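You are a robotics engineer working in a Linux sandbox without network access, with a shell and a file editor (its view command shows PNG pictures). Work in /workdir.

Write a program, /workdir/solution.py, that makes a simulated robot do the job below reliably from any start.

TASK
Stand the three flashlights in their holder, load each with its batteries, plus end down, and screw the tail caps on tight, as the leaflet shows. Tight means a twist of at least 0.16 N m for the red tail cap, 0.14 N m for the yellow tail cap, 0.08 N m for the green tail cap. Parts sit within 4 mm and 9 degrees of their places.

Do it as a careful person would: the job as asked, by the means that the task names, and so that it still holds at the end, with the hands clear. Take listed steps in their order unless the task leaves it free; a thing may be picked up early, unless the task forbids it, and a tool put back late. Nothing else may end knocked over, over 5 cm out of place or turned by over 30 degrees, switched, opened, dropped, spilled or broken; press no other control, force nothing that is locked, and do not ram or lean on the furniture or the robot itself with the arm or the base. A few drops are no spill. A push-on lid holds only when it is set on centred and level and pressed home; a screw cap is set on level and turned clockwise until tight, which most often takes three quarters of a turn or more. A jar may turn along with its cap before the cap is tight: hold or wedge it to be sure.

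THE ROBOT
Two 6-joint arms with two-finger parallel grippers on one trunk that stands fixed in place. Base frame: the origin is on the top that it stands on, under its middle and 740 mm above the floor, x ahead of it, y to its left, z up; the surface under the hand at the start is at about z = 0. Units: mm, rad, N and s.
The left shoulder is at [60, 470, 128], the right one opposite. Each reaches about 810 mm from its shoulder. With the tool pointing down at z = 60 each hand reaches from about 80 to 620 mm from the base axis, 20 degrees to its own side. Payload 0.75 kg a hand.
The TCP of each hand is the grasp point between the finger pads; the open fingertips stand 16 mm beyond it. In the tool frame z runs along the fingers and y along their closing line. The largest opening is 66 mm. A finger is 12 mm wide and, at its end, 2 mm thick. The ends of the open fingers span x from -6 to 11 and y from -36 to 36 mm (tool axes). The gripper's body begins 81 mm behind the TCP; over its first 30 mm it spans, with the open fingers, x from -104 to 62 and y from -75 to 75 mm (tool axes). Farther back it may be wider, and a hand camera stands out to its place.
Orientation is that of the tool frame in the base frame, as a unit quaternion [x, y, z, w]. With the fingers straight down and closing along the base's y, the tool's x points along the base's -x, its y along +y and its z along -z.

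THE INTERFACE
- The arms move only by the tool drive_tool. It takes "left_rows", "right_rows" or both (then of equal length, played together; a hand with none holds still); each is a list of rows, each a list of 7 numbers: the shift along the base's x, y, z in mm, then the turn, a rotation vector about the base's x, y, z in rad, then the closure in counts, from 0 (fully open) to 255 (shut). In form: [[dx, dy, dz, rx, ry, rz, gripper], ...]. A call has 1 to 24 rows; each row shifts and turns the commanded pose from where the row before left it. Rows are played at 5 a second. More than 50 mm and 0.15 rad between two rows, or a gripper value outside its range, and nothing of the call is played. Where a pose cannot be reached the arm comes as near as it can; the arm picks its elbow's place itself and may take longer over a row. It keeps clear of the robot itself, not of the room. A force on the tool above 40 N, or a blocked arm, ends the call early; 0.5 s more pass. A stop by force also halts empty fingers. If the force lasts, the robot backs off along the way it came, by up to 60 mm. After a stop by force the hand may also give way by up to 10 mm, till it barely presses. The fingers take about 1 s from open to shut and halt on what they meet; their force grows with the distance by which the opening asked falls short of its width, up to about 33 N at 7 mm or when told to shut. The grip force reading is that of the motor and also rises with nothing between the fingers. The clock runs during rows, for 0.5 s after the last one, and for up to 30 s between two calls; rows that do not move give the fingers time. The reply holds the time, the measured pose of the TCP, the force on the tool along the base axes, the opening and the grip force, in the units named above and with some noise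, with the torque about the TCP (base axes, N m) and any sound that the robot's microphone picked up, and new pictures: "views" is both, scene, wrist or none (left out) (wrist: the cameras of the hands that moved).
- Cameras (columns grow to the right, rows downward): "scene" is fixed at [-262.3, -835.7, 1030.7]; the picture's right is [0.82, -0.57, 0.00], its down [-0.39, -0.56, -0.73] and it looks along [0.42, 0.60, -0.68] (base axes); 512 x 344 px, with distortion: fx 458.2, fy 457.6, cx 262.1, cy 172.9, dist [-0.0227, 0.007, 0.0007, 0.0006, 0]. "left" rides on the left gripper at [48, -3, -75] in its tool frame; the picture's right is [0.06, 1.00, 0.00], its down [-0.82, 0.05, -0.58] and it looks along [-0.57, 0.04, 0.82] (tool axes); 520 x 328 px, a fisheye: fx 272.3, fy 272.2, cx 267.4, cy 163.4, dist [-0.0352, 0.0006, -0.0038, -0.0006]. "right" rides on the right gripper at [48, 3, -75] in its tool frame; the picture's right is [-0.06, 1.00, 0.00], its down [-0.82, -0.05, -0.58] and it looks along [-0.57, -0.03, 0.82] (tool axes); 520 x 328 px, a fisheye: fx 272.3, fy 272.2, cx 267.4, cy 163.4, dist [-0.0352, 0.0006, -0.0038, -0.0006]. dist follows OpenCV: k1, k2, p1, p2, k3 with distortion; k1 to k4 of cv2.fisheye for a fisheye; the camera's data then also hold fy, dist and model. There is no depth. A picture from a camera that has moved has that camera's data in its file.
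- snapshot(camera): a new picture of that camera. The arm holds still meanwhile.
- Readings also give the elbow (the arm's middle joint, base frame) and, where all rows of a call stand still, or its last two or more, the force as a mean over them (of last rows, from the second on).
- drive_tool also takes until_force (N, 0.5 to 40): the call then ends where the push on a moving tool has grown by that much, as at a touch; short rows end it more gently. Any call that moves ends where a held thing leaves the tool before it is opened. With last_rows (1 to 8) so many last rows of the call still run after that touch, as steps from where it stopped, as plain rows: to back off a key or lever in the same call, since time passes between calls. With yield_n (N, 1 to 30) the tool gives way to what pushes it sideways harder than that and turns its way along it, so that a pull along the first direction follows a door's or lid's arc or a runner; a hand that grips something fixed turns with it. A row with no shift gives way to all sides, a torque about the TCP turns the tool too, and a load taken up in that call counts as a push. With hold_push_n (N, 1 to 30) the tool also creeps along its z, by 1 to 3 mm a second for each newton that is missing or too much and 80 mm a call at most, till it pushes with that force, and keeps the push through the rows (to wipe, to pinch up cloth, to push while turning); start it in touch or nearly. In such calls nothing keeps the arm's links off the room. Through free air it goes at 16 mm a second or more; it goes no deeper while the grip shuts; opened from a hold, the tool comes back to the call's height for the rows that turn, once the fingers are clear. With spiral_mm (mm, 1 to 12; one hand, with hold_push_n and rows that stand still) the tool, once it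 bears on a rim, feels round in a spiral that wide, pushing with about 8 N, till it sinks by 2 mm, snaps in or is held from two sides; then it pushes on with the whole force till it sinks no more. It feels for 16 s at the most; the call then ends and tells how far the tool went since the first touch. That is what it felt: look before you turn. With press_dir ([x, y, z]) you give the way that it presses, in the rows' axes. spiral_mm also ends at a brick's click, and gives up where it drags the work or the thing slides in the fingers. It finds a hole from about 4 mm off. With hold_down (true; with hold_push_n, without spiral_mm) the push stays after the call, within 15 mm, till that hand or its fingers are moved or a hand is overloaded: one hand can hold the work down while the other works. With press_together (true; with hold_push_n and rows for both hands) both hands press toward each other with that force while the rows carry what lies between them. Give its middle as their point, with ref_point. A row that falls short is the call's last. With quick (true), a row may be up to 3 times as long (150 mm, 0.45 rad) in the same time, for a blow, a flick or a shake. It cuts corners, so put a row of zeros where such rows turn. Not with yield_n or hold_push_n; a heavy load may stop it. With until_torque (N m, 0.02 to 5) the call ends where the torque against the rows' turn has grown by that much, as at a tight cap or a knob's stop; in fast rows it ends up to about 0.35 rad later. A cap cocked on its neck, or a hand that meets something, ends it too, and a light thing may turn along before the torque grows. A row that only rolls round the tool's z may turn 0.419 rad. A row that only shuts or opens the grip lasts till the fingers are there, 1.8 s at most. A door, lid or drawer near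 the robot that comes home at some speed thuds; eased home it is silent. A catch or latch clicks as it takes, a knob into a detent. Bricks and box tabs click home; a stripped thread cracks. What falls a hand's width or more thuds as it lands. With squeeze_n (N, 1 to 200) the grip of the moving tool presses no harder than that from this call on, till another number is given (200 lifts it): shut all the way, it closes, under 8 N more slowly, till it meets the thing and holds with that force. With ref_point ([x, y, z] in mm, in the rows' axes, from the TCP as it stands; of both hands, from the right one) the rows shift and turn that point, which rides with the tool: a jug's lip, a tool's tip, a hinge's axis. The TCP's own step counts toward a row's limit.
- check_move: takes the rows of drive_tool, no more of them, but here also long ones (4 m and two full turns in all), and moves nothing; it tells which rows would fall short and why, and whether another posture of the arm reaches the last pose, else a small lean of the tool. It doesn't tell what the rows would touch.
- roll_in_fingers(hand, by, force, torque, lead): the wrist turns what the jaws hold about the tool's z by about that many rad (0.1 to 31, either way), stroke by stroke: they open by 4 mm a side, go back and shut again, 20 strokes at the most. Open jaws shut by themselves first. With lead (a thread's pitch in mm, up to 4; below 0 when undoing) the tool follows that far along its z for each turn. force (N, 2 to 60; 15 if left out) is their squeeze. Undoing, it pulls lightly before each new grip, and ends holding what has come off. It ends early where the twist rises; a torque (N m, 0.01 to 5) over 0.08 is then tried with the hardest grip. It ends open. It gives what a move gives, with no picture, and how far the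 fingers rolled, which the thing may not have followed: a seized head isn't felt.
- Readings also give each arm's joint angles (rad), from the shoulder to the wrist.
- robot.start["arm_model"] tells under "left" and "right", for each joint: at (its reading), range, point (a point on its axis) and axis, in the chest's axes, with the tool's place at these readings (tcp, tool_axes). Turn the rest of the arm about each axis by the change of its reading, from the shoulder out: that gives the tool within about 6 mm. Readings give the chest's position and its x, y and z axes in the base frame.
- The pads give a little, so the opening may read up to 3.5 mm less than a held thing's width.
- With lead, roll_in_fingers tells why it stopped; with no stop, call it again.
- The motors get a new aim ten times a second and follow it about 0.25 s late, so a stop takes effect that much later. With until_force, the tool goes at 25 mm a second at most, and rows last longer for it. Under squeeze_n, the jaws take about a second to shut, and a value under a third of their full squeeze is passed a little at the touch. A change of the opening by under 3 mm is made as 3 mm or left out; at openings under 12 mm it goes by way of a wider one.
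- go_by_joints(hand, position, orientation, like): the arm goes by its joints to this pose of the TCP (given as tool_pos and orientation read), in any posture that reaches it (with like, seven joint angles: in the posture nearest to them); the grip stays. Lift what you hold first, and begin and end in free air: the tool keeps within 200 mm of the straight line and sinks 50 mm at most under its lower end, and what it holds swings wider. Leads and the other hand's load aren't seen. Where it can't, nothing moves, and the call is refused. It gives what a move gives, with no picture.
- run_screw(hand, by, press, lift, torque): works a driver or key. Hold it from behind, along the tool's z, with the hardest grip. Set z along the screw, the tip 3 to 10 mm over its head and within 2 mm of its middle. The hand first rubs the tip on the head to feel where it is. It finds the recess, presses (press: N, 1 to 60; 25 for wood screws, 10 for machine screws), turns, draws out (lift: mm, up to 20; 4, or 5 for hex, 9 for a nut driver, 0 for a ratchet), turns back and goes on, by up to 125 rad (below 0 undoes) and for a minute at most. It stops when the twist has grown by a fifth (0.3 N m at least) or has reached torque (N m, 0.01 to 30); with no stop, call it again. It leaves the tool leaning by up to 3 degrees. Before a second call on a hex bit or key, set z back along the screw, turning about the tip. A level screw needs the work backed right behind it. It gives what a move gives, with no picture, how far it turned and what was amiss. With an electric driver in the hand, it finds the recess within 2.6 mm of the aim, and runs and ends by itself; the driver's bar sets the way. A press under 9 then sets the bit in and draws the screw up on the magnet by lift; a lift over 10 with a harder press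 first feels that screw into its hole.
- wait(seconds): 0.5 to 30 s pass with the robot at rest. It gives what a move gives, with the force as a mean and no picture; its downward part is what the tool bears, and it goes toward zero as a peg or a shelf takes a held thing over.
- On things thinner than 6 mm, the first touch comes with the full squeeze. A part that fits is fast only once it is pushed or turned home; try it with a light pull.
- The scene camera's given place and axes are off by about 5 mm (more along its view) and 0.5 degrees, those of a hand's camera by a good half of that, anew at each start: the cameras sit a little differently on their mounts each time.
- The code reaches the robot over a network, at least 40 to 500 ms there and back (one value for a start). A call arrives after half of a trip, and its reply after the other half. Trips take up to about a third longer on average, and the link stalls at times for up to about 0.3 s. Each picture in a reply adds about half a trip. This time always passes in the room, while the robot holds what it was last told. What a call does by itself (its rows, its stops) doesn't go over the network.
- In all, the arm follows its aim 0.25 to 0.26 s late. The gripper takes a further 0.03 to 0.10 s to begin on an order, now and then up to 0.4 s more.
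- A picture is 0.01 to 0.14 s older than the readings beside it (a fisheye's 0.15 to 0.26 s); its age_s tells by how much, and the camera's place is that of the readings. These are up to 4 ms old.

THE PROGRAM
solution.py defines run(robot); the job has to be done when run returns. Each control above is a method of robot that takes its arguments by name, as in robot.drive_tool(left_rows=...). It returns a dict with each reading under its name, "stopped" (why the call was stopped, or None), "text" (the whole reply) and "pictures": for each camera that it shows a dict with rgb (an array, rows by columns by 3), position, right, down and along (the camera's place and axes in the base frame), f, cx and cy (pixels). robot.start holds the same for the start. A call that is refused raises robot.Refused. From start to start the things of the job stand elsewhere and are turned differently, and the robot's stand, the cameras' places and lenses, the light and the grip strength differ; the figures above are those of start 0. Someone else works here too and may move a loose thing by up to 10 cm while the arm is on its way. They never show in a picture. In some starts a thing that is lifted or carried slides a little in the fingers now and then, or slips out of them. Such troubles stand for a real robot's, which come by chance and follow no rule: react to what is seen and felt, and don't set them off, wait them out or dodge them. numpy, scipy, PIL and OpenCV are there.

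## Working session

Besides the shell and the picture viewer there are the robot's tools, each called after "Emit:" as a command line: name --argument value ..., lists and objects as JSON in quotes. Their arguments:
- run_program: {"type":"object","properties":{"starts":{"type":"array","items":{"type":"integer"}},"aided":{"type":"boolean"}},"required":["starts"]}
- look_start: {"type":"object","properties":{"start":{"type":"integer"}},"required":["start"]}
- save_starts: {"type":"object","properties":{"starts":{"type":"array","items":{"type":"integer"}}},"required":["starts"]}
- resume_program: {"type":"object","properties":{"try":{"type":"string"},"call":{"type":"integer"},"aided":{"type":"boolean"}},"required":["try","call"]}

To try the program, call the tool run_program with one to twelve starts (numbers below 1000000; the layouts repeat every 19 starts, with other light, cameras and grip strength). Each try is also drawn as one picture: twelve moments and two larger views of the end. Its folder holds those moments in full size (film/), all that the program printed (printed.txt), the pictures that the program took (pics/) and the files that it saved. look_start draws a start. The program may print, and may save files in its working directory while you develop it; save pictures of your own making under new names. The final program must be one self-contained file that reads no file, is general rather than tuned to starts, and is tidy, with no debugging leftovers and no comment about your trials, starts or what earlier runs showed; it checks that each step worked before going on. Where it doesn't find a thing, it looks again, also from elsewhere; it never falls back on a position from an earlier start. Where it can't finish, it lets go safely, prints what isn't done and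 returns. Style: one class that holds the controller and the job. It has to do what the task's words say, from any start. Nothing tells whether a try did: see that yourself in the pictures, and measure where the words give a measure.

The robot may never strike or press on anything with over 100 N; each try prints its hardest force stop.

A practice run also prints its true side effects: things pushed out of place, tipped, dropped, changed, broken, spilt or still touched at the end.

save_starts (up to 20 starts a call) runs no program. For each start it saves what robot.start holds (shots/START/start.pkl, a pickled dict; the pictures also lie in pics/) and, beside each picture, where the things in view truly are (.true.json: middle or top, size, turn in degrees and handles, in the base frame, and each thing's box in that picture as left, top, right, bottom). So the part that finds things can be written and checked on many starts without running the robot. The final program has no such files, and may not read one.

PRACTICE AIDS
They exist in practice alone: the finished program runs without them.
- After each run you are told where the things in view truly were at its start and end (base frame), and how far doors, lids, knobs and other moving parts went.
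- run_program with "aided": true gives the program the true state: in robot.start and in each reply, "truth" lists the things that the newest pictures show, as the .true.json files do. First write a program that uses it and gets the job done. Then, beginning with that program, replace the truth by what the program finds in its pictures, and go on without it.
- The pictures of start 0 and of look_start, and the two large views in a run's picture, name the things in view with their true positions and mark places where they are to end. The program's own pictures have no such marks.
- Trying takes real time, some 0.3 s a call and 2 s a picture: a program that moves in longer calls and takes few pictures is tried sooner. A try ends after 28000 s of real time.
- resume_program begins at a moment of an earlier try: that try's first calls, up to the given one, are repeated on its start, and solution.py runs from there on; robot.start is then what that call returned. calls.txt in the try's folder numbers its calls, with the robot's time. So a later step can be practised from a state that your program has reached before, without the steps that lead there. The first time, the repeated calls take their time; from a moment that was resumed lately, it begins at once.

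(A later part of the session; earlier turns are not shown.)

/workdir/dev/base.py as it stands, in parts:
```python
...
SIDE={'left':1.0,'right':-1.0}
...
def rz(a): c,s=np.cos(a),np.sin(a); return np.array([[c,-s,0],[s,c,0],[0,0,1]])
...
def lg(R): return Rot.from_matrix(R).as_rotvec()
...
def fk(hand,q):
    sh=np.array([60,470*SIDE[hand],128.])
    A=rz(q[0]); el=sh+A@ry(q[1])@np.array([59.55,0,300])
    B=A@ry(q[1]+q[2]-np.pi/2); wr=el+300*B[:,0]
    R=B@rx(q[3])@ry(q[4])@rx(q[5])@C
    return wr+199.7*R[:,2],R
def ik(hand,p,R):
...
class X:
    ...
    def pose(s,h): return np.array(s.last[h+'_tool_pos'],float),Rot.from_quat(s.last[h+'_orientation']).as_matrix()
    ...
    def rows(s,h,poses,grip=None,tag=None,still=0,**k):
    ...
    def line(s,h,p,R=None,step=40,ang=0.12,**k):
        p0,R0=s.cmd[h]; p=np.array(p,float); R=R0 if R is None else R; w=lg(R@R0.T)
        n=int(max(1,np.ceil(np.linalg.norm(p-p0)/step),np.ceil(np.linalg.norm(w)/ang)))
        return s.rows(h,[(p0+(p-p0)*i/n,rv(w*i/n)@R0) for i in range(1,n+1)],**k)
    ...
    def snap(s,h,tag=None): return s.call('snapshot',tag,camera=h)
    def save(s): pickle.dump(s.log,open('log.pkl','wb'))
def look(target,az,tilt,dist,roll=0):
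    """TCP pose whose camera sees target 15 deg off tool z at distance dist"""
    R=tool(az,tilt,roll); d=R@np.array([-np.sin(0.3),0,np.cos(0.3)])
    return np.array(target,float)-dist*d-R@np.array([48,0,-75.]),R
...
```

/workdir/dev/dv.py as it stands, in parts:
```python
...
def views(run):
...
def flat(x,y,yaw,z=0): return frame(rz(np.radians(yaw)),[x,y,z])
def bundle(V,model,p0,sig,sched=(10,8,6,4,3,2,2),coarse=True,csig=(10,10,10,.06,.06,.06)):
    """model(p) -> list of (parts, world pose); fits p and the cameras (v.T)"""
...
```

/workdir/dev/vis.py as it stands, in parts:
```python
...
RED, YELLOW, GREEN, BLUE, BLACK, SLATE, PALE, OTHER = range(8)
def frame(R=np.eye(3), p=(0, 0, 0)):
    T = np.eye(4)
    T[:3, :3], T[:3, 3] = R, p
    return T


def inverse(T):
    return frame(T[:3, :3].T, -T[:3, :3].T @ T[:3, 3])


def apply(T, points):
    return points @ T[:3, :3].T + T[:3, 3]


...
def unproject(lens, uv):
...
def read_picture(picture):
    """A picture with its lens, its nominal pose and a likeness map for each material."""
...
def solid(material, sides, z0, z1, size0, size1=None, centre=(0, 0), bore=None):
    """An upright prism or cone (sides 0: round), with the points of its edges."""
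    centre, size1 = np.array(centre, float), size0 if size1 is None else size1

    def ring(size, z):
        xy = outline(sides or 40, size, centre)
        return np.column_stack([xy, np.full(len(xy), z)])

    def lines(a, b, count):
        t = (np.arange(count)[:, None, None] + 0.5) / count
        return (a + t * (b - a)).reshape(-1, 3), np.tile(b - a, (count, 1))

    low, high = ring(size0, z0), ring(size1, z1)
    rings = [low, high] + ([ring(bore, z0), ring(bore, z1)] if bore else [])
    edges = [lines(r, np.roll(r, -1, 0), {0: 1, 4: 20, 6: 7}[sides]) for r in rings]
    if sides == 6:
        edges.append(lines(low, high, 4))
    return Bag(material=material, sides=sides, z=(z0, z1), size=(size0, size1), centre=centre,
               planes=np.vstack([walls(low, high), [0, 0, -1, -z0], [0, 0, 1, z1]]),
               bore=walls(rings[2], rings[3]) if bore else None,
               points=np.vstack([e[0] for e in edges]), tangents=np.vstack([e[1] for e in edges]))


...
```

View /workdir/v/a.png

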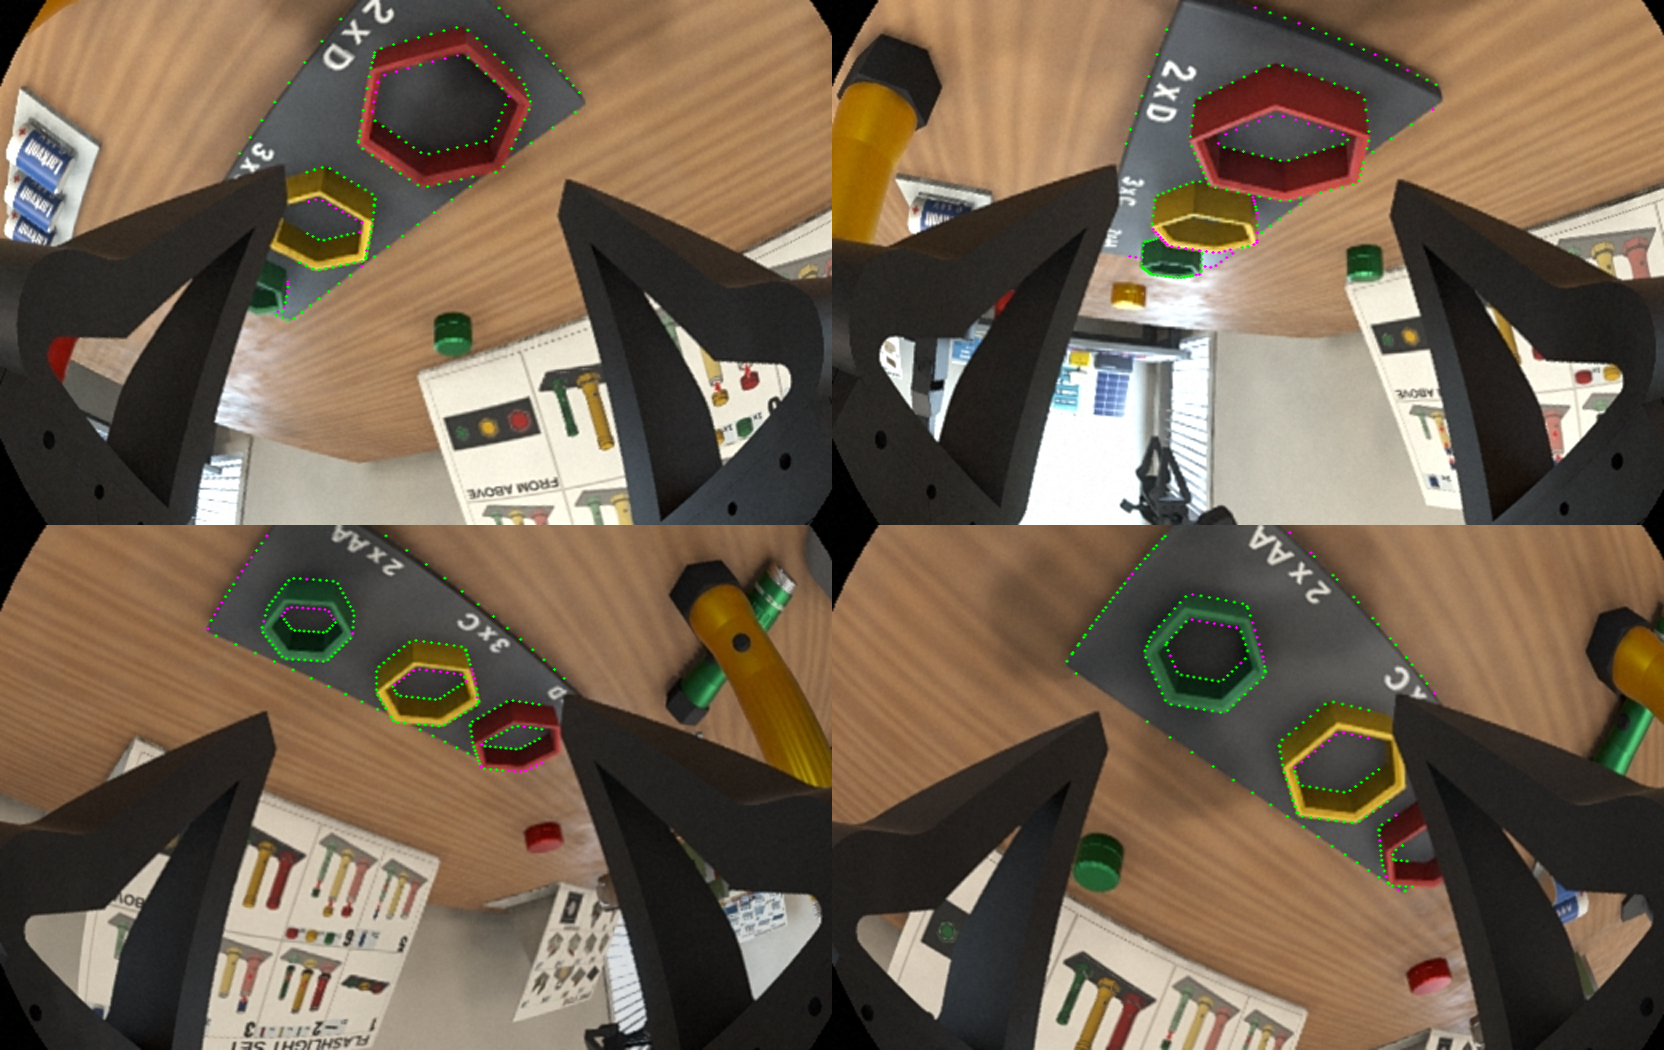

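```bash
cd /workdir; python3 - <<'E'
import re
s=open('dev/vis.py').read()
s=s.replace("([ring(bore, z0), ring(bore, z1)] if bore else [])","([ring(bore[0], z0), ring(bore[1], z1)] if bore else [])")
open('dev/vis.py','w').write(s)
E
python3 - <<'E'
import sys; sys.path.insert(0,'/workdir/dev')
from dv import *
V=views('006_start0'); V=[V[i] for i in (0,1,2,7,8,9,10,11,12)]
H=flat(309,-76,-87)
def model(p):
    z0,z1,zc,ch,y,wall,sx,sy=p[:8]
    parts=[solid(SLATE,4,z0,z1,(130+sx,50+sy))]
    for i,m in enumerate((RED,YELLOW,GREEN)):
        x,b=p[8+2*i:10+2*i]
        parts+=[solid(m,6,z1,28-zc,b+wall,centre=(x,y),bore=(b,b)),solid(m,6,28-zc,28,b+wall,centre=(x,y),bore=(b,b+ch))]
    return [(parts,H)]
p0=[2,9,3,1.5,4,4,0,0, -85,26.7,5.5,22.6,88.5,15.6]
p,s=bundle(V,model,p0,[3,3,2,.3,3,3,.2,.2]+[3]*6,sched=(10,8,6,6,4,4,3,2,2)); print(p,s)
W=views('005_start0')
M=model(p)
bundle(W,lambda _:M,[],[],sched=(8,6,4,3,2,2))
v=W[0]; CT=inverse(frame(fk('left',v.q)[1],fk('left',v.q)[0]))@v.pose; print(CT)
for v in W:
    Tt=v.T@inverse(CT); Tr=v.pose@inverse(CT)
    qt=ik('left',Tt[:3,3],Tt[:3,:3])[0]; qr=ik('left',Tr[:3,3],Tr[:3,:3])[0]; qc=ik('left',*v.cmd)[0]
    if v is W[0]: q0=qc
    print(v.tag,((qc-q0)*1000).round().sum(),((qr-v.q)*1000).round(),((qt-qr)*1000).round(),(Tt[:3,3]-Tr[:3,3]).round(1),(lg(Tt[:3,:3]@Tr[:3,:3].T)*1000).round())
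E
```

```text
n 3175 good 2982 mad 0.187
[  2.73   9.68   1.58   1.68   4.47   3.88   0.17  -0.41 -85.08  26.87   5.56  22.82  88.58  15.62] [0.27 0.08 0.09 0.11 0.08 0.06 0.19 0.09 0.17 0.07 0.11 0.07 0.17 0.06]
n 24427 good 22237 mad 0.159
[[  0.06  -0.82  -0.57  47.05]
 [  1.     0.05   0.04  -2.13]
 [ -0.    -0.57   0.82 -76.17]
 [  0.     0.     0.     1.  ]]
sweep-1 0.0 [ 0.  0.  0. -0.  0.  0.] [-8.  4. -1. 25.  4. 17.] [ 0.1 -0.6 -0.5] [ 18. -28. -29.]
sweep0 20.0 [-1.  1. -1.  3. -1. -1.] [-8.  3. -2. 21.  5. 18.] [-0.2 -0.3 -0.2] [ 18. -24. -28.]
sweep0 40.0 [ 0.  2. -3.  1. -0. -0.] [-7.  2. -0. 22.  5. 20.] [ 0.1  0.1 -0.1] [ 19. -26. -30.]
sweep0 60.0 [ 0.  3. -2.  0.  0.  1.] [-6.  2. -3. 17.  8. 24.] [0.2 0.2 0.2] [ 20. -22. -29.]
sweep0 40.0 [ 1.  1. -1. -1. -2.  2.] [-5.  3. -1. 21.  4. 20.] [ 0.7 -0.  -0.1] [ 18. -25. -28.]
sweep0 20.0 [ 1.  2. -3.  1. -1.  1.] [-7.  2.  0. 22.  3. 19.] [ 0.1  0.  -0.4] [ 18. -26. -30.]
sweep0 -20.0 [ 1.  2. -2.  1. -2.  1.] [-7.  3.  1. 24.  1. 18.] [ 0.2 -0.3 -0.6] [ 16. -28. -30.]
sweep0 -40.0 [-1.  2. -2.  1. -2.  1.] [-7.  4. -1. 24.  4. 18.] [ 0.5 -0.4 -0.3] [ 17. -28. -29.]
sweep0 -60.0 [-1.  0. -2.  1. -1.  1.] [-6.  1.  4. 21. -3. 23.] [ 0.4  0.1 -0.7] [ 13. -27. -33.]
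sweep0 -40.0 [-1.  1. -2.  1. -1.  0.] [-8.  3.  0. 24.  2. 18.] [ 0.  -0.4 -0.5] [ 16. -28. -30.]
sweep0 -20.0 [-1.  1. -2. -0. -1.  1.] [-7.  5. -3. 23.  4. 19.] [ 0.3 -0.6 -0.5] [ 18. -27. -30.]
sweep1 20.0 [-1.  1. -2.  2. -2. -0.] [-9.  3. -2. 25.  6. 16.] [-0.1 -0.3 -0.1] [ 18. -27. -29.]
sweep1 40.0 [-0.  2. -2.  1. -0. -0.] [-7.  2.  1. 24.  2. 18.] [ 0.2 -0.  -0.6] [ 17. -26. -31.]
sweep1 60.0 [-1.  1. -1.  1. -1.  0.] [-5.  3.  0. 21.  1. 22.] [ 0.5 -0.1 -0.5] [ 16. -24. -32.]
sweep1 40.0 [-1.  1. -1.  1. -0.  1.] [-7.  4. -3. 22.  5. 17.] [ 0.2 -0.5 -0.4] [ 18. -24. -29.]
sweep1 20.0 [ 0.  2. -1.  1.  0.  0.] [-7.  3.  1. 25.  1. 17.] [ 0.4 -0.2 -0.6] [ 16. -26. -30.]
sweep1 -20.0 [ 0.  2. -3.  2. -1.  0.] [-7.  3. -1. 22.  5. 19.] [ 0.1  0.  -0.3] [ 18. -26. -30.]
sweep1 -40.0 [ 1.  1. -2.  1. -1.  1.] [-9.  3. -1. 26.  4. 15.] [-0.1 -0.2 -0.5] [ 18. -28. -28.]
sweep1 -60.0 [-0.  1. -1.  2. -1. -0.] [-7.  3. -1. 22.  4. 20.] [ 0.4 -0.2 -0.5] [ 18. -27. -29.]
sweep1 -40.0 [ 0.  3. -1.  2. -1.  0.] [-8.  3.  2. 25.  1. 17.] [ 0.1 -0.2 -0.9] [ 17. -28. -29.]
sweep1 -20.0 [ 1.  2. -3.  1.  1.  0.] [-8.  4. -2. 23.  6. 18.] [-0.1 -0.5 -0.2] [ 19. -27. -29.]
sweep2 20.0 [ 1.  0. -0.  0.  0.  2.] [-8.  3. -1. 23.  3. 19.] [ 0.2 -0.5 -0.4] [ 17. -27. -30.]
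sweep2 40.0 [ 1.  1. -1.  1. -0. -0.] [-9.  2.  4. 29. -1. 14.] [-0.1  0.  -1. ] [ 17. -30. -32.]
sweep2 60.0 [ 0.  1. -1.  1. -1.  0.] [-11.   2.   7.  35.  -5.   8.] [-0.3 -0.3 -1.5] [ 15. -32. -32.]
sweep2 40.0 [-0.  1. -0.  0.  0.  1.] [-9.  2.  4. 28. -2. 14.] [-0.2 -0.1 -1.1] [ 16. -28. -32.]
sweep2 20.0 [ 0.  1. -0.  1. -0.  2.] [-9.  2.  2. 26.  2. 15.] [-0.2 -0.1 -0.6] [ 17. -27. -30.]
sweep2 -20.0 [-0.  2. -2.  1.  0.  1.] [-8.  4. -1. 23.  4. 18.] [ 0.1 -0.4 -0.6] [ 18. -27. -29.]
sweep2 -40.0 [-0.  2. -2.  1. -0.  1.] [-6.  2.  0. 20.  2. 23.] [ 0.4 -0.1 -0.4] [ 17. -26. -30.]
sweep2 -60.0 [-1.  3. -2.  0. -0. -0.] [-6.  3. -0. 21.  2. 22.] [ 0.5 -0.2 -0.4] [ 17. -27. -29.]
sweep2 -40.0 [ 1.  1. -1. -0. -0.  1.] [-6.  4. -2. 22.  3. 22.] [ 0.5 -0.5 -0.4] [ 18. -28. -29.]
sweep2 -20.0 [ 1.  1. -1.  1. -1.  1.] [-7.  4. -1. 23.  3. 20.] [ 0.3 -0.4 -0.5] [ 18. -28. -30.]
sweep3 20.0 [ 1.  2. -2.  2. -1.  1.] [-7.  3.  0. 23.  2. 19.] [ 0.2 -0.2 -0.5] [ 17. -26. -30.]
sweep3 40.0 [ 0.  2. -1.  1.  1.  0.] [-9.  4. -2. 25.  5. 16.] [-0.2 -0.5 -0.3] [ 19. -28. -29.]
sweep3 60.0 [ 1.  2. -0.  0. -0.  0.] [-7.  2.  0. 24.  3. 18.] [ 0.1 -0.2 -0.3] [ 18. -27. -29.]
sweep3 40.0 [1. 2. 0. 0. 0. 2.] [-8.  3. -2. 23.  5. 19.] [ 0.1 -0.4 -0.1] [ 19. -26. -29.]
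sweep3 20.0 [ 0.  2. -2.  1.  0.  1.] [-8.  4. -2. 26.  5. 16.] [ 0.1 -0.5 -0.3] [ 19. -28. -28.]
sweep3 -20.0 [ 1.  1. -2.  0.  1.  2.] [-9.  3.  1. 27.  3. 15.] [-0.1 -0.1 -0.7] [ 17. -28. -29.]
sweep3 -40.0 [ 1.  1. -1. -0.  1.  1.] [-8.  3.  1. 25.  2. 17.] [-0.  -0.2 -0.6] [ 17. -27. -30.]
sweep3 -60.0 [-2.  1. -1.  2.  1.  0.] [-7.  2.  3. 24. -1. 19.] [ 0.3 -0.  -0.9] [ 15. -28. -31.]
sweep3 -40.0 [-1.  1. -2.  1.  0.  0.] [-9.  4. -1. 26.  3. 15.] [-0.  -0.4 -0.7] [ 17. -28. -29.]
sweep3 -20.0 [-1.  1. -2.  1. -1. -0.] [-8.  4. -3. 24.  6. 18.] [ 0.1 -0.5 -0.3] [ 19. -27. -30.]
sweep4 20.0 [ 1.  1. -1.  1.  1.  2.] [-8.  3.  0. 24.  2. 17.] [-0.1 -0.4 -0.4] [ 17. -27. -30.]
sweep4 40.0 [ 0.  1. -1.  1.  0.  0.] [-8.  3.  1. 24.  3. 18.] [ 0.  -0.1 -0.5] [ 18. -27. -30.]
sweep4 60.0 [ 0.  1. -1. -0.  0.  1.] [-8.  3. -0. 22.  4. 19.] [-0.1 -0.2 -0.4] [ 18. -25. -31.]
sweep4 40.0 [-1.  1. -1.  0.  0.  0.] [-9.  4. -2. 25.  5. 17.] [ 0.  -0.4 -0.5] [ 19. -26. -30.]
sweep4 20.0 [-1.  2. -1.  0. -1.  1.] [-8.  3. -1. 25.  4. 17.] [ 0.4 -0.1 -0.4] [ 18. -27. -29.]
sweep4 -20.0 [-1.  2. -2.  2.  0.  1.] [-8.  3.  0. 24.  3. 18.] [ 0.1 -0.2 -0.4] [ 17. -28. -30.]
sweep4 -40.0 [-1.  2. -3.  0.  0.  1.] [-8.  3. -0. 25.  3. 16.] [ 0.1 -0.3 -0.5] [ 18. -28. -28.]
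sweep4 -60.0 [-2.  2. -1.  1. -0. -1.] [-7.  4. -2. 25.  4. 17.] [ 0.4 -0.5 -0.5] [ 18. -28. -28.]
sweep4 -40.0 [-1.  2. -1. -2.  1.  3.] [-7.  3. -1. 27.  2. 16.] [ 0.6 -0.5 -0.2] [ 16. -30. -28.]
sweep4 -20.0 [-1.  2. -1.  0. -1. -1.] [-7.  3. -1. 24.  3. 18.] [ 0.3 -0.3 -0.5] [ 17. -28. -29.]
sweep5 20.0 [ 0.  2. -1.  1. -2. -2.] [-6.  3. -0. 22.  2. 21.] [ 0.5 -0.3 -0.4] [ 17. -27. -31.]
sweep5 40.0 [ 1.  1. -1.  0. -1.  1.] [-8.  2.  1. 24.  3. 17.] [-0.  -0.1 -0.4] [ 17. -27. -29.]
sweep5 60.0 [ 1. -0. -1. -0. -1.  1.] [-10.   4.  -1.  28.   3.  13.] [-0.2 -0.6 -0.6] [ 18. -29. -29.]
sweep5 40.0 [ 1.  0. -1.  0. -2.  2.] [-8.  3. -1. 24.  3. 17.] [ 0.1 -0.4 -0.4] [ 17. -27. -29.]
sweep5 20.0 [ 0.  1. -1.  1.  0.  1.] [-7.  2.  1. 24.  1. 19.] [ 0.2 -0.1 -0.6] [ 17. -27. -31.]
sweep5 -20.0 [ 1.  0. -1. -0. -0.  1.] [-8.  4. -2. 22.  5. 19.] [ 0.1 -0.4 -0.3] [ 18. -26. -29.]
sweep5 -40.0 [ 0.  0. -1.  0. -2.  0.] [-9.  4. -1. 27.  6. 15.] [ 0.  -0.1 -0.7] [ 20. -28. -28.]
sweep5 -60.0 [ 0.  1. -1. -2.  0.  1.] [-10.   4.  -1.  31.   4.  13.] [ 0.3 -0.5 -0.3] [ 19. -32. -30.]
sweep5 -40.0 [-1.  1. -2.  2. -0.  0.] [-9.  3. -1. 26.  5. 15.] [-0.1 -0.3 -0.4] [ 18. -28. -28.]
sweep5 -20.0 [-1.  0. -3.  1. -0.  1.] [-8.  4. -2. 24.  5. 17.] [-0.1 -0.3 -0.4] [ 18. -27. -29.]
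```

```bash
cd /workdir; python3 - <<'E'
import sys; sys.path.insert(0,'/workdir/dev')
from dv import *
def ray(s,uv):
    v=read_picture(pickle.load(open(f'shots/{s}/start.pkl','rb'))['pictures']['scene'])
    return v.pose[:3,3],v.pose[:3,:3]@unproject(v.lens,np.array([uv],float))[0]
# pole points, assumed in the plane y=0
for s,pts in ((0,[(171,222),(120,160),(70,95),(52,72)]),(4,[(239,237),(205,150),(168,70)]),(7,[(195,225),(130,150),(75,85)]),(8,[(331,248),(420,160),(500,70)])):
    for uv in pts:
        o,d=ray(s,uv); print(s,(o-d*o[1]/d[1]).round())
for s,uv in ((0,(171,243)),(8,(330,268)),(5,(286,303))):
    o,d=ray(s,uv); print('foot',(o+d*(20-o[2])/d[2]).round())
for s,uvs in ((8,[(320,128),(372,152),(395,125)]),(5,[(416,228),(443,255),(420,200),(500,215)])):
  for uv in uvs:
    o,d=ray(s,uv); print('base',(o+d*(10-o[2])/d[2]).round())
# leaflet corners
import json
for s in (0,2,3,7,12,16):
    for t in json.load(open(f'shots/{s}/pics/000_scene.true.json'))['things']:
        if 'leaflet' in t['name']: print(s,t)
names=set()
for s in range(19):
  for c in ('scene','left','right'):
    for t in json.load(open(f'shots/{s}/pics/000_{c}.true.json'))['things']:
        if not any(k in t['name'] for k in('flashlight','cell','cap','rest')): print(s,t['name'],t['centre'],t['size'],t['yaw'])
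        if 'rest' in t['name']: names.add(tuple(t['size']))
print(names)
E
```

```text
0 [10.  0. 62.]
0 [-79.   0. 337.]
0 [-138.    0.  535.]
0 [-156.    0.  593.]
4 [-1.  0. 92.]
4 [-90.   0. 387.]
4 [-158.    0.  578.]
7 [15.  0. 69.]
7 [-92.   0. 409.]
7 [-149.    0.  597.]
8 [12.  0. 49.]
8 [-100.    0.  383.]
8 [-154.    0.  575.]
foot [-14. -34.  20.]
foot [ 1. 32. 20.]
foot [ 7. -6. 20.]
base [ 169. -408.   10.]
base [   5. -371.   10.]
base [ -31. -508.   10.]
base [  91. -363.   10.]
base [  12. -399.   10.]
base [ 154. -401.   10.]
base [  65. -578.   10.]
0 {'name': 'flashlight leaflet', 'centre': [628.0, -12.0, 133.0], 'size': [420.0, 193.0, 265.0], 'yaw': -97.0, 'tilt': 0, 'foot_top_z': [0.0, 265.0], 'box': [285, 60, 410, 202]}
2 {'name': 'flashlight leaflet', 'centre': [629.0, -41.0, 133.0], 'size': [420.0, 193.0, 265.0], 'yaw': -93.0, 'tilt': 0, 'foot_top_z': [0.0, 265.0], 'box': [328, 30, 457, 200]}
3 {'name': 'flashlight leaflet', 'centre': [644.0, 8.0, 133.0], 'size': [420.0, 193.0, 265.0], 'yaw': -91.0, 'tilt': 0, 'foot_top_z': [0.0, 265.0], 'box': [159, 101, 233, 190]}
7 {'name': 'flashlight leaflet', 'centre': [624.0, -31.0, 133.0], 'size': [420.0, 193.0, 265.0], 'yaw': -101.0, 'tilt': 0, 'foot_top_z': [0.0, 265.0], 'box': [327, 53, 460, 222]}
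12 {'name': 'flashlight leaflet', 'centre': [636.0, -9.0, 133.0], 'size': [420.0, 193.0, 265.0], 'yaw': -89.0, 'tilt': 0, 'foot_top_z': [0.0, 265.0], 'box': [26, 30, 216, 195]}
16 {'name': 'flashlight leaflet', 'centre': [603.0, -111.0, 133.0], 'size': [420.0, 193.0, 265.0], 'yaw': -82.0, 'tilt': 0, 'foot_top_z': [0.0, 265.0], 'box': [128, 20, 254, 179]}
8 door plate [315.0, 485.0, 50.0] [150.0, 3.0, 76.0] 0.0
8 side plate [315.0, 435.0, 50.0] [130.0, 3.0, 76.0] 0.0
8 door plate [315.0, 485.0, 50.0] [150.0, 3.0, 76.0] 0.0
8 side plate [315.0, 435.0, 50.0] [130.0, 3.0, 76.0] 0.0
8 door plate [315.0, 485.0, 50.0] [150.0, 3.0, 76.0] 0.0
8 side plate [315.0, 435.0, 50.0] [130.0, 3.0, 76.0] 0.0
13 side plate [265.0, 485.0, 50.0] [130.0, 3.0, 76.0] 0.0
13 door plate [265.0, 535.0, 50.0] [150.0, 3.0, 76.0] 0.0
13 side plate [265.0, 485.0, 50.0] [130.0, 3.0, 76.0] 0.0
13 door plate [265.0, 535.0, 50.0] [150.0, 3.0, 76.0] 0.0
13 side plate [265.0, 485.0, 50.0] [130.0, 3.0, 76.0] 0.0
13 door plate [265.0, 535.0, 50.0] [150.0, 3.0, 76.0] 0.0
15 steel cup [460.0, 462.0, 35.0] [92.0, 64.0, 70.0] -70.0
15 door plate [315.0, 385.0, 50.0] [150.0, 3.0, 76.0] 0.0
15 steel cup [460.0, 462.0, 35.0] [92.0, 64.0, 70.0] -70.0
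15 door plate [315.0, 385.0, 50.0] [150.0, 3.0, 76.0] 0.0
15 steel cup [460.0, 462.0, 35.0] [92.0, 64.0, 70.0] -70.0
15 door plate [315.0, 385.0, 50.0] [150.0, 3.0, 76.0] 0.0
{(155.0, 76.0, 8.0), (198.0, 76.0, 8.0)}
```

```bash
cd /workdir; cat > dev/arm.py <<'E'
SHOULDER = {"left": np.array([60.0, 470, 128]), "right": np.array([60.0, -470, 128])}
MIRROR = {"left": np.array([-1, 1, 1, -1, 1, -1.0]), "right": np.ones(6)}
UPPER_ARM, FOREARM, HAND = np.array([59.55, 0, 300]), 300.0, 199.7
TOOL_AXES = np.array([[0, 0, 1.0], [0, 1, 0], [-1, 0, 0]])
Q_LOW = np.array([-2.9, -1.72, 0.42, -2.93, 0.16, -2.95])
Q_HIGH = np.array([2.9, 1.16, 2.98, 2.93, 2.13, 2.95])
UP = np.array([0.0, 0, 1])


def turn(axis, angle):
    """Rotation matrices about x (0), y (1) or z (2), for one angle or many."""
    angle = np.asarray(angle, float)
    R = np.zeros(angle.shape + (3, 3))
    i, j = (axis + 1) % 3, (axis + 2) % 3
    R[..., axis, axis] = 1
    R[..., i, i] = R[..., j, j] = np.cos(angle)
    R[..., j, i], R[..., i, j] = np.sin(angle), -np.sin(angle)
    return R


def chain(hand, q):
    """Elbow, wrist, tool point, and the axes of base, forearm, wrist and tool, for one or many postures."""
    q = np.asarray(q, float)
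    base = turn(2, q[..., 0])
    elbow = SHOULDER[hand] + base @ turn(1, q[..., 1]) @ UPPER_ARM
    forearm = base @ turn(1, q[..., 1] + q[..., 2] - np.pi / 2) @ turn(0, q[..., 3])
    wrist = elbow + FOREARM * forearm[..., 0]
    tool = forearm @ turn(1, q[..., 4]) @ turn(0, q[..., 5]) @ TOOL_AXES
    return Bag(elbow=elbow, wrist=wrist, tcp=wrist + HAND * tool[..., 2], base=base, forearm=forearm, tool=tool)


def forward(hand, q):
    links = chain(hand, q)
    return frame(links.tool, links.tcp)


def backward(hand, T, slack=0.0):
    """The elbow-up posture that puts the tool at T, or None."""
    w = T[:3, 3] - HAND * T[:3, 2] - SHOULDER[hand]
    out, far, upper = np.hypot(w[0], w[1]), np.linalg.norm(w), np.linalg.norm(UPPER_ARM)
    if not 60 < far < upper + FOREARM:
        return None
    lean = np.arctan2(out, w[2]) - np.arccos((upper**2 + far**2 - FOREARM**2) / (2 * upper * far))
    pitch = np.arctan2(upper * np.cos(lean) - w[2], out - upper * np.sin(lean))
    swing, lift = np.arctan2(w[1], w[0]), lean - np.arctan2(UPPER_ARM[0], UPPER_ARM[2])
    M = (turn(2, swing) @ turn(1, pitch)).T @ T[:3, :3] @ TOOL_AXES.T
    q = np.array([swing, lift, pitch - lift + np.pi / 2, np.arctan2(M[1, 0], -M[2, 0]),
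                  np.arccos(np.clip(M[0, 0], -1, 1)), np.arctan2(M[0, 1], M[0, 2])])
    return q if np.all(q > Q_LOW - slack) and np.all(q < Q_HIGH + slack) else None


def aim(heading, tilt=0.0, roll=0.0):
    """Tool axes with the fingers leaning by tilt toward heading; at roll 0 the camera is behind them."""
    return turn(2, heading) @ turn(1, np.pi / 2 - tilt) @ turn(0, roll) @ TOOL_AXES


def hand_balls(opening):
    """Balls (x, y, z, radius) in the tool frame that cover the gripper; the fingers come first."""
    finger = [(-2, 13, 3), (7, 13, 3), (-3, 3, 5), (8, 3, 5), (-6, -12, 8), (11, -12, 8), (-11, -30, 11),
              (2, -30, 11), (16, -30, 11), (-19, -52, 14), (2, -52, 14), (24, -52, 14), (-14, -72, 13), (19, -72, 13)]
    balls = [(x, side * (opening / 2 + 0.85 * r), z, r) for x, z, r in finger for side in (-1, 1)]
    balls += [(x, y, -95, 17) for x in (-14, 14) for y in (-60, -30, 0, 30, 60)]
    return np.array(balls + [(45, -14, -96, 19), (45, 14, -96, 19), (46, 0, -77, 12), (-80, 0, -104, 31),
                             (-45, 0, -120, 24), (0, 0, -130, 38), (0, 0, -165, 35), (0, 0, -200, 37)], float)


def arm_balls(hand, q, on_tool):
    """Middles (postures, balls, 3) and radii of the balls of a hand and its arm."""
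    links = chain(hand, np.atleast_2d(q))
    t = np.linspace(0, 1, 8, endpoint=False)[:, None]
    fore = links.elbow[:, None] + t * (links.wrist - links.elbow)[:, None]
    upper = links.elbow[:, None] + t[1:6] * (SHOULDER[hand] - links.elbow)[:, None]
    tool = links.tcp[:, None] + on_tool[:, :3] @ links.tool.transpose(0, 2, 1)
    return np.concatenate([tool, fore, upper], 1), np.concatenate([on_tool[:, 3], [36] * 8, [48] * 5])


def clearance(hand, q, on_tool, world):
    """For each posture, the least gap between the arm with its load and the world."""
    P, radius = arm_balls(hand, q, on_tool)
    gap = P[..., 2] - world.floor
    x, y, r, top = world.posts.T
    side, above = np.hypot(P[..., :1] - x, P[..., 1:2] - y) - r, P[..., 2:] - top
    gap = np.minimum(gap, (np.hypot(np.maximum(side, 0), np.maximum(above, 0))
                           + np.minimum(np.maximum(side, above), 0)).min(-1))
    for T, half in world.boxes:
        d = np.abs(apply(inverse(T), P)) - half
        gap = np.minimum(gap, np.linalg.norm(np.maximum(d, 0), axis=-1) + np.minimum(d.max(-1), 0))
    B = world.balls[:, :3]
    d2 = (P**2).sum(-1)[..., None] - 2 * P @ B.T + (B**2).sum(1)
    gap = np.minimum(gap, (np.sqrt(np.maximum(d2, 0)) - world.balls[:, 3]).min(-1))
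    column = np.linalg.norm(P[:, :len(on_tool)] - np.clip(P[:, :len(on_tool)], SHOULDER[hand] * [1, 1, 0],
                                                         SHOULDER[hand] + 60 * UP), axis=-1) - 75
    gap[:, :len(on_tool)] = np.minimum(gap[:, :len(on_tool)], column)
    return (gap - radius).min(1)


def find_path(hand, start, goal, on_tool, world, upright=None, rng=None):
    """Postures from start to goal that keep clear of the world, or None."""
    weights = np.array([450, 400, 300, 170, 200, 90.0])
    ends = np.array([start, goal])
    end_gap = clearance(hand, ends, on_tool, world)

    def fine(q, margin):
        away = np.linalg.norm((q[:, None] - ends) * weights, axis=2)
        good = clearance(hand, q, on_tool, world) >= np.minimum(margin, (end_gap - 1.5 + 0.12 * away).min(1))
        if upright is not None:
            good &= chain(hand, q).tool[:, 2] @ upright[0] > np.cos(upright[1])
        return good

    def free(a, b, margin):
        return fine(np.linspace(a, b, 2 + int(np.linalg.norm((b - a) * weights) / 14)), margin).all()

    for margin, count, spread in ((30, 160, 0.8), (22, 260, 1.0), (14, 400, 1.3), (8, 500, 1.3)):
        if free(start, goal, margin):
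            return ends
        t = np.clip(rng.uniform(-0.25, 1.25, (3 * count, 1)), 0, 1)
        noise = rng.normal(size=(3 * count, 6)) * [0.25, 0.3, 0.3, 0.1, 0.15, 0.4] - [0, 0.2, 0, 0, 0, 0]
        noise *= spread * rng.uniform(0.15, 1.3, (3 * count, 1))
        noise[:, 4] -= (noise[:, 1] + noise[:, 2]) * (1.0 if upright else rng.uniform(0.3, 1, 3 * count))
        nodes = np.clip(start + t * (goal - start) + noise, Q_LOW, Q_HIGH)
        nodes = np.vstack([ends, nodes[fine(nodes, margin)][:count]])
        cost = np.linalg.norm((nodes[:, None] - nodes) * weights, axis=2)
        cost, checked = cost + cost**2 / 1500 + 30, set()
        for _ in range(250):
            before = dijkstra(cost, indices=0, return_predecessors=True)[1]
            route = [1]
            while route[-1] > 0:
                route.append(before[route[-1]])
            if route[-1] < 0:
                break
            for a, b in zip(route, route[1:]):
                if (a, b) not in checked and not free(nodes[a], nodes[b], margin):
                    cost[a, b] = cost[b, a] = 0
                    break
                checked.add((a, b))
            else:
                path, rest = [start], list(nodes[route[-2::-1]])
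                while rest:
                    k = next(k for k in range(len(rest) - 1, -1, -1) if k == 0 or free(path[-1], rest[k], margin))
                    path, rest = path + [rest[k]], rest[k + 1:]
                return np.array(path)
    return None
E
cat > dev/head.py <<'E'
from scipy.sparse.csgraph import dijkstra
E
cat > dev/e4.py <<'E'

def run(robot):
    x=X(robot); rng=np.random.default_rng(1)
    T={}
    for t in robot.start['truth']: T[t['name']]=t
    posts=[(10,0,50,90)]+[(*T[c+' flashlight']['centre'][:2],32,T[c+' flashlight']['size'][2]) for c in('red','yellow','green')]
    pole=[(*p,26) for p in np.linspace([20,0,50],[-160,0,600],20)]
    Hc=np.array(T['flashlight holder']['centre']); Hy=np.radians(T['flashlight holder']['yaw'])
    def world(h):
        o='left' if h=='right' else 'right'; P,r=arm_balls(o,x.q(o),hand_balls(66))
        return Bag(floor=45,posts=np.array(posts,float),boxes=[(frame(p=[660,-100,0]),np.array([130,400,270])),(frame(p=[400,700,0]),np.array([250,320,90]))],balls=np.vstack([pole,np.column_stack([P[0],r])]))
    def go(h,q,**k):
        q0=backward(h,frame(x.cmd[h][1],x.cmd[h][0]),0.1)
        path=find_path(h,q0,q,hand_balls(66),world(h),None,rng)
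        if path is None: print('no path'); return False
        P=[]
        for a,b in zip(path,path[1:]):
            for n in range(1,200):
                Q=[fk(h,a+(b-a)*i/n) for i in range(n+1)]
                if all(np.linalg.norm(a[0]-b[0])<45 and np.linalg.norm(lg(a[1]@b[1].T))<0.14 for a,b in zip(Q,Q[1:])): break
            P+=Q[1:]+[Q[-1]]
        x.rows(h,P,still=2); 
        e=x.q(h)-q
        if np.abs(e).max()>0.06: print('off',h,q.round(2),e.round(2),x.last['text'][-300:])
        return True
    park={h:backward(h,frame(aim(0),[300,470*SIDE[h],330])) for h in SIDE}
    try:
        for h in SIDE:
            x.line(h,x.cmd[h][0]+[-20*0,0,40])
        for h in SIDE: go(h,park[h])
        for h in SIDE:
            n=0
            while n<26:
                tg=Hc+rz(Hy)@[rng.uniform(-40,40),0,0]
                p,R=look(tg,rng.uniform(-3.14,3.14),rng.uniform(0,0.9),rng.uniform(190,300),rng.uniform(-3.14,3.14) if n%2 else rng.normal()*0.4)
                q=backward(h,frame(R,p))
                if q is None or clearance(h,q,hand_balls(66),world(h))[0]<25: continue
                if go(h,q): x.snap(h,'cal'); n+=1
            go(h,backward(h,frame(aim(0,1.3),[450,470*SIDE[h],400])))
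            for g in (0,40,80,120,160,200,255,0):
                x.rows(h,[x.cmd[h]],grip=g,still=4); print(g,x.last[h+'_opening']); x.snap(h,'finger')
            go(h,park[h])
    finally:
        x.save()
E
cat dev/base.py dev/vis.py dev/head.py dev/arm.py dev/e4.py > solution.py
```

```text
(no output)
```

Emit:
run_program --starts '[8,5,10]' --aided true

```text
start 8: the program ran to its end; ended at 297 s after 153 calls; force stops 0; side effects: none; picture: runs/007_start8/film.png
truly, at the start (base frame, mm): flashlight holder middle [280.0, -137.0, 14.0], turned -153.0 degrees; red flashlight middle [335.0, -560.0, 84.0], turned 136.0 degrees; d cell middle [130.0, 78.0, 22.0], turned -95.0 degrees; d cell middle [125.0, 19.0, 22.0], turned -95.0 degrees; yellow flashlight middle [278.0, 156.0, 98.0], turned -32.0 degrees; c cell middle [310.0, -297.0, 18.0], turned -106.0 degrees; c cell middle [295.0, -347.0, 18.0], turned -106.0 degrees; c cell middle [280.0, -396.0, 18.0], turned -106.0 degrees; green flashlight middle [486.0, 112.0, 73.0], turned 105.0 degrees; penlight cell middle [138.0, 167.0, 12.0], turned -95.0 degrees; penlight cell middle [135.0, 127.0, 12.0], turned -95.0 degrees; red tail cap middle [403.0, 152.0, 12.0], turned 80.0 degrees; yellow tail cap middle [505.0, -292.0, 12.0], turned 96.0 degrees; green tail cap middle [439.0, -319.0, 12.0], turned -50.0 degrees; door plate middle [315.0, 485.0, 50.0], turned 0.0 degrees; side plate middle [315.0, 435.0, 50.0], turned 0.0 degrees
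truly, at the end (base frame, mm): flashlight holder middle [281.0, -65.0, 14.0], turned -156.0 degrees; red flashlight middle [335.0, -560.0, 84.0], turned 136.0 degrees; d cell middle [130.0, 78.0, 22.0], turned -95.0 degrees; d cell middle [125.0, 19.0, 22.0], turned -95.0 degrees; yellow flashlight middle [278.0, 156.0, 98.0], turned -32.0 degrees; c cell middle [310.0, -297.0, 18.0], turned -106.0 degrees; c cell middle [295.0, -347.0, 18.0], turned -106.0 degrees; c cell middle [280.0, -396.0, 18.0], turned -106.0 degrees; green flashlight middle [486.0, 112.0, 73.0], turned 105.0 degrees; penlight cell middle [138.0, 167.0, 12.0], turned -95.0 degrees; penlight cell middle [135.0, 127.0, 12.0], turned -95.0 degrees; red tail cap middle [403.0, 152.0, 12.0], turned 80.0 degrees; yellow tail cap middle [505.0, -292.0, 12.0], turned 96.0 degrees; green tail cap middle [439.0, -319.0, 12.0], turned -50.0 degrees; battery rest middle [295.0, -346.0, 4.0], turned -106.0 degrees
0 66.1
40 56.0
80 44.9
120 35.1
160 24.9
200 13.9
255 0.0
0 65.5
0 66.1
40 56.0
80 44.9
120 35.1
160 24.9
200 13.9
255 0.0
0 66.1

start 5: the program ran to its end; ended at 293 s after 153 calls; force stops 0; side effects: none; picture: runs/007_start5/film.png
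truly, at the start (base frame, mm): flashlight holder middle [300.0, -25.0, 14.0], turned -90.0 degrees; red flashlight middle [440.0, -157.0, 84.0], turned 61.0 degrees; d cell middle [305.0, 241.0, 22.0], turned -103.0 degrees; d cell middle [292.0, 184.0, 22.0], turned -103.0 degrees; yellow flashlight middle [204.0, 29.0, 98.0], turned 180.0 degrees; c cell middle [256.0, -239.0, 18.0], turned -100.0 degrees; c cell middle [247.0, -290.0, 18.0], turned -100.0 degrees; c cell middle [238.0, -341.0, 18.0], turned -100.0 degrees; green flashlight middle [407.0, 96.0, 73.0], turned -103.0 degrees; penlight cell middle [326.0, 328.0, 12.0], turned -103.0 degrees; penlight cell middle [317.0, 289.0, 12.0], turned -103.0 degrees; red tail cap middle [443.0, -13.0, 12.0], turned 12.0 degrees; yellow tail cap middle [190.0, -73.0, 12.0], turned 57.0 degrees; green tail cap middle [402.0, -264.0, 12.0], turned 36.0 degrees; battery rest middle [308.0, 250.0, 4.0], turned -103.0 degrees; battery rest middle [247.0, -290.0, 4.0], turned -100.0 degrees
truly, at the end (base frame, mm): flashlight holder middle [300.0, -25.0, 14.0], turned -90.0 degrees; red flashlight middle [440.0, -157.0, 84.0], turned 61.0 degrees; d cell middle [305.0, 241.0, 22.0], turned -103.0 degrees; d cell middle [292.0, 184.0, 22.0], turned -103.0 degrees; yellow flashlight middle [204.0, 29.0, 98.0], turned 180.0 degrees; c cell middle [256.0, -239.0, 18.0], turned -100.0 degrees; c cell middle [247.0, -290.0, 18.0], turned -100.0 degrees; c cell middle [238.0, -341.0, 18.0], turned -100.0 degrees; green flashlight middle [407.0, 96.0, 73.0], turned -103.0 degrees; penlight cell middle [326.0, 328.0, 12.0], turned -103.0 degrees; penlight cell middle [317.0, 289.0, 12.0], turned -103.0 degrees; red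 tail cap middle [443.0, -13.0, 12.0], turned 12.0 degrees; yellow tail cap middle [190.0, -73.0, 12.0], turned 57.0 degrees; green tail cap middle [402.0, -264.0, 12.0], turned 36.0 degrees; side plate middle [315.0, 535.0, 50.0], turned 0.0 degrees; door plate middle [315.0, 585.0, 50.0], turned 0.0 degrees
1.0, 0.0, 0.0], [0.0, 1.0, 0.0], [0.0, 0.0, 1.0]]
off left [-1.01  0.1   1.72 -0.14  0.8   2.07] [ 0.01  0.05 -0.04 -0.01  0.07  0.  ] g: 66.0
right_finger_force: 0.0
right_joint angles: [-0.012, -0.335, 0.0, 1.548, 0.016, 1.927, -0.007]
right_elbow: [18.0, -468.9, 431.0]
left joints allow a turn about the tool's z of: [0.873, -5.061]
chest position: [-0.2, 0.2, 127.9]
chest axes: [[1.0, 0.0, 0.0], [0.0, 1.0, 0.0], [0.0, 0.0, 1.0]]
off left [ 0.   -0.53  1.98  0.    0.39  0.  ] [ 0.01  0.03 -0.02 -0.07  0.01  0.07] g: 66.0
right_finger_force: 0.1
right_joint angles: [-0.012, -0.335, 0.0, 1.548, 0.016, 1.927, -0.007]
right_elbow: [18.0, -468.9, 431.0]
left joints allow a turn about the tool's z of: [2.967, -3.142]
chest position: [-0.2, 0.2, 127.9]
chest axes: [[1.0, 0.0, 0.0], [0.0, 1.0, 0.0], [0.0, 0.0, 1.0]]
0 66.0
40 55.9
80 45.0
120 34.9
160 25.1
200 13.9
255 0.0
0 65.8
off right [ 0.82  0.68  0.83  0.25  1.82 -1.95] [ 0.    0.03 -0.05  0.    0.06  0.01] ing: 66.0
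right_finger_force: 0.0
right_joint angles: [0.817, 0.71, 0.0, 0.778, 0.255, 1.88, -1.937]
right_elbow: [225.2, -295.1, 317.0]
right joints allow a turn about the tool's z of: [4.887, -1.047]
chest position: [-0.2, 0.2, 127.9]
chest axes: [[1.0, 0.0, 0.0], [0.0, 1.0, 0.0], [0.0, 0.0, 1.0]]
off right [ 1.01  0.59  0.87  0.02  1.7  -2.39] [-0.    0.03 -0.07 -0.01  0.07  0.01] g: 66.0
right_finger_force: 0.1
right_joint angles: [1.005, 0.627, 0.0, 0.805, 0.017, 1.763, -2.386]
right_elbow: [180.1, -281.2, 335.8]
right joints allow a turn about the tool's z of: [5.411, -0.524]
chest position: [-0.2, 0.2, 127.9]
chest axes: [[1.0, 0.0, 0.0], [0.0, 1.0, 0.0], [0.0, 0.0, 1.0]]
off right [ 1.03  0.5   1.02 -0.01  1.61 -2.86] [ 0.    0.07 -0.06 -0.01  0.06  0.01] g: 66.0
right_finger_force: 0.0
right_joint angles: [1.035, 0.562, 0.0, 0.963, -0.021, 1.669, -2.855]
right_elbow: [167.1, -289.0, 350.1]
right joints allow a turn about the tool's z of: [5.76, -0.175]
chest position: [-0.2, 0.2, 127.9]
chest axes: [[1.0, 0.0, 0.0], [0.0, 1.0, 0.0], [0.0, 0.0, 1.0]]
off right [ 0.   -0.53  1.98  0.    0.39  0.  ] [-0.02  0.02 -0.03  0.09  0.03 -0.09]  66.0
right_finger_force: 0.1
right_joint angles: [-0.017, -0.508, 0.0, 1.953, 0.091, 0.422, -0.093]
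right_elbow: [-34.0, -468.0, 419.0]
right joints allow a turn about the tool's z of: [3.142, -2.967]
chest position: [-0.2, 0.2, 127.9]
chest axes: [[1.0, 0.0, 0.0], [0.0, 1.0, 0.0], [0.0, 0.0, 1.0]]
0 66.0
40 55.9
80 45.0
120 34.9
160 25.1
200 13.9
255 0.0
0 66.0

start 10: the program ran to its end; ended at 313 s after 163 calls; force stops 0; side effects: none; picture: runs/007_start10/film.png
truly, at the start (base frame, mm): flashlight holder middle [222.0, -60.0, 14.0], turned -2.0 degrees; red flashlight middle [459.0, -444.0, 84.0], turned 122.0 degrees; d cell middle [266.0, 142.0, 22.0], turned -78.0 degrees; d cell middle [278.0, 84.0, 22.0], turned -78.0 degrees; yellow flashlight middle [151.0, 97.0, 98.0], turned -178.0 degrees; c cell middle [245.0, -266.0, 18.0], turned -110.0 degrees; c cell middle [227.0, -315.0, 18.0], turned -110.0 degrees; c cell middle [210.0, -363.0, 18.0], turned -110.0 degrees; green flashlight middle [448.0, 213.0, 73.0], turned -22.0 degrees; penlight cell middle [248.0, 229.0, 12.0], turned -78.0 degrees; penlight cell middle [256.0, 190.0, 12.0], turned -78.0 degrees; red tail cap middle [380.0, 218.0, 12.0], turned -11.0 degrees; yellow tail cap middle [259.0, -160.0, 12.0], turned 83.0 degrees; green tail cap middle [329.0, -276.0, 12.0], turned 26.0 degrees; battery rest middle [264.0, 151.0, 4.0], turned -78.0 degrees; battery rest middle [228.0, -314.0, 4.0], turned -110.0 degrees
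truly, at the end (base frame, mm): flashlight holder middle [222.0, -60.0, 14.0], turned -2.0 degrees; red flashlight middle [459.0, -444.0, 84.0], turned 122.0 degrees; d cell middle [266.0, 142.0, 22.0], turned -78.0 degrees; d cell middle [278.0, 84.0, 22.0], turned -78.0 degrees; yellow flashlight middle [151.0, 97.0, 98.0], turned -178.0 degrees; c cell middle [245.0, -266.0, 18.0], turned -110.0 degrees; c cell middle [227.0, -315.0, 18.0], turned -110.0 degrees; c cell middle [210.0, -363.0, 18.0], turned -110.0 degrees; green flashlight middle [448.0, 213.0, 73.0], turned -22.0 degrees; penlight cell middle [248.0, 229.0, 12.0], turned -78.0 degrees; penlight cell middle [256.0, 190.0, 12.0], turned -78.0 degrees; red tail cap middle [380.0, 218.0, 12.0], turned -11.0 degrees; yellow tail cap middle [259.0, -160.0, 12.0], turned 83.0 degrees; green tail cap middle [329.0, -276.0, 12.0], turned 26.0 degrees; battery rest middle [228.0, -314.0, 4.0], turned -110.0 degrees
.0, 0.0, 0.0], [0.0, 1.0, 0.0], [0.0, 0.0, 1.0]]
off left [ 0.   -0.53  1.98  0.    0.39  0.  ] [ 0.01  0.03 -0.03 -0.09  0.02  0.08] g: 66.0
right_finger_force: 0.1
right_joint angles: [-0.007, -0.333, 0.0, 1.546, 0.009, 1.927, -0.005]
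right_elbow: [18.0, -470.0, 431.0]
left joints allow a turn about the tool's z of: [2.967, -3.142]
chest position: [0.0, -0.1, 128.0]
chest axes: [[1.0, 0.0, 0.0], [0.0, 1.0, 0.0], [0.0, 0.0, 1.0]]
0 66.0
40 55.9
80 45.1
120 35.0
160 25.0
200 13.9
255 0.0
0 65.6
off right [ 1.02  0.73  0.54  0.1   2.04 -2.2 ] [-0.    0.07 -0.12  0.01  0.09  0.02] ing: 66.0
right_finger_force: 0.0
right_joint angles: [1.016, 0.803, 0.0, 0.412, 0.11, 2.131, -2.18]
right_elbow: [196.0, -251.2, 292.8]
right joints allow a turn about the tool's z of: [5.236, -0.873]
chest position: [0.0, -0.1, 128.0]
chest axes: [[1.0, 0.0, 0.0], [0.0, 1.0, 0.0], [0.0, 0.0, 1.0]]
off right [ 0.97  0.7   0.63  0.28  2.   -2.58] [ 0.    0.05 -0.08  0.    0.06  0.02] ng: 66.0
right_finger_force: 0.0
right_joint angles: [0.97, 0.752, 0.0, 0.543, 0.286, 2.063, -2.559]
right_elbow: [200.1, -264.9, 306.2]
right joints allow a turn about the tool's z of: [5.585, -0.349]
chest position: [0.0, -0.1, 128.0]
chest axes: [[1.0, 0.0, 0.0], [0.0, 1.0, 0.0], [0.0, 0.0, 1.0]]
off right [ 0.82 -0.27  2.44  1.09  0.57  2.14] [ 0.01  0.01 -0.02 -0.09  0.01  0.1 ] ng: 66.0
right_finger_force: 0.1
right_joint angles: [0.836, -0.265, 0.0, 2.416, 0.998, 0.581, 2.241]
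right_elbow: [46.1, -486.2, 432.9]
right joints allow a turn about the tool's z of: [0.698, -5.236]
chest position: [0.0, -0.1, 128.0]
chest axes: [[1.0, 0.0, 0.0], [0.0, 1.0, 0.0], [0.0, 0.0, 1.0]]
off right [ 1.05  0.64  0.65  0.01  1.94 -2.36] [-0.    0.04 -0.07 -0.    0.06  0.01] g: 66.0
right_finger_force: 0.1
right_joint angles: [1.045, 0.681, 0.0, 0.579, 0.014, 1.998, -2.347]
right_elbow: [178.0, -267.1, 324.0]
right joints allow a turn about the tool's z of: [5.411, -0.698]
chest position: [0.0, -0.1, 128.0]
chest axes: [[1.0, 0.0, 0.0], [0.0, 1.0, 0.0], [0.0, 0.0, 1.0]]
off right [ 1.17  0.45  0.98 -0.04  1.82 -1.54] [-0.    0.06 -0.04  0.02  0.04 -0.  ] : 66.0
right_finger_force: 0.1
right_joint angles: [1.171, 0.517, 0.0, 0.942, -0.023, 1.866, -1.538]
right_elbow: [138.0, -286.1, 359.0]
right joints allow a turn about the tool's z of: [4.538, -1.396]
chest position: [0.0, -0.1, 128.0]
chest axes: [[1.0, 0.0, 0.0], [0.0, 1.0, 0.0], [0.0, 0.0, 1.0]]
0 66.0
40 55.9
80 45.1
120 35.0
160 25.0
200 13.9
255 0.0
0 66.0
```

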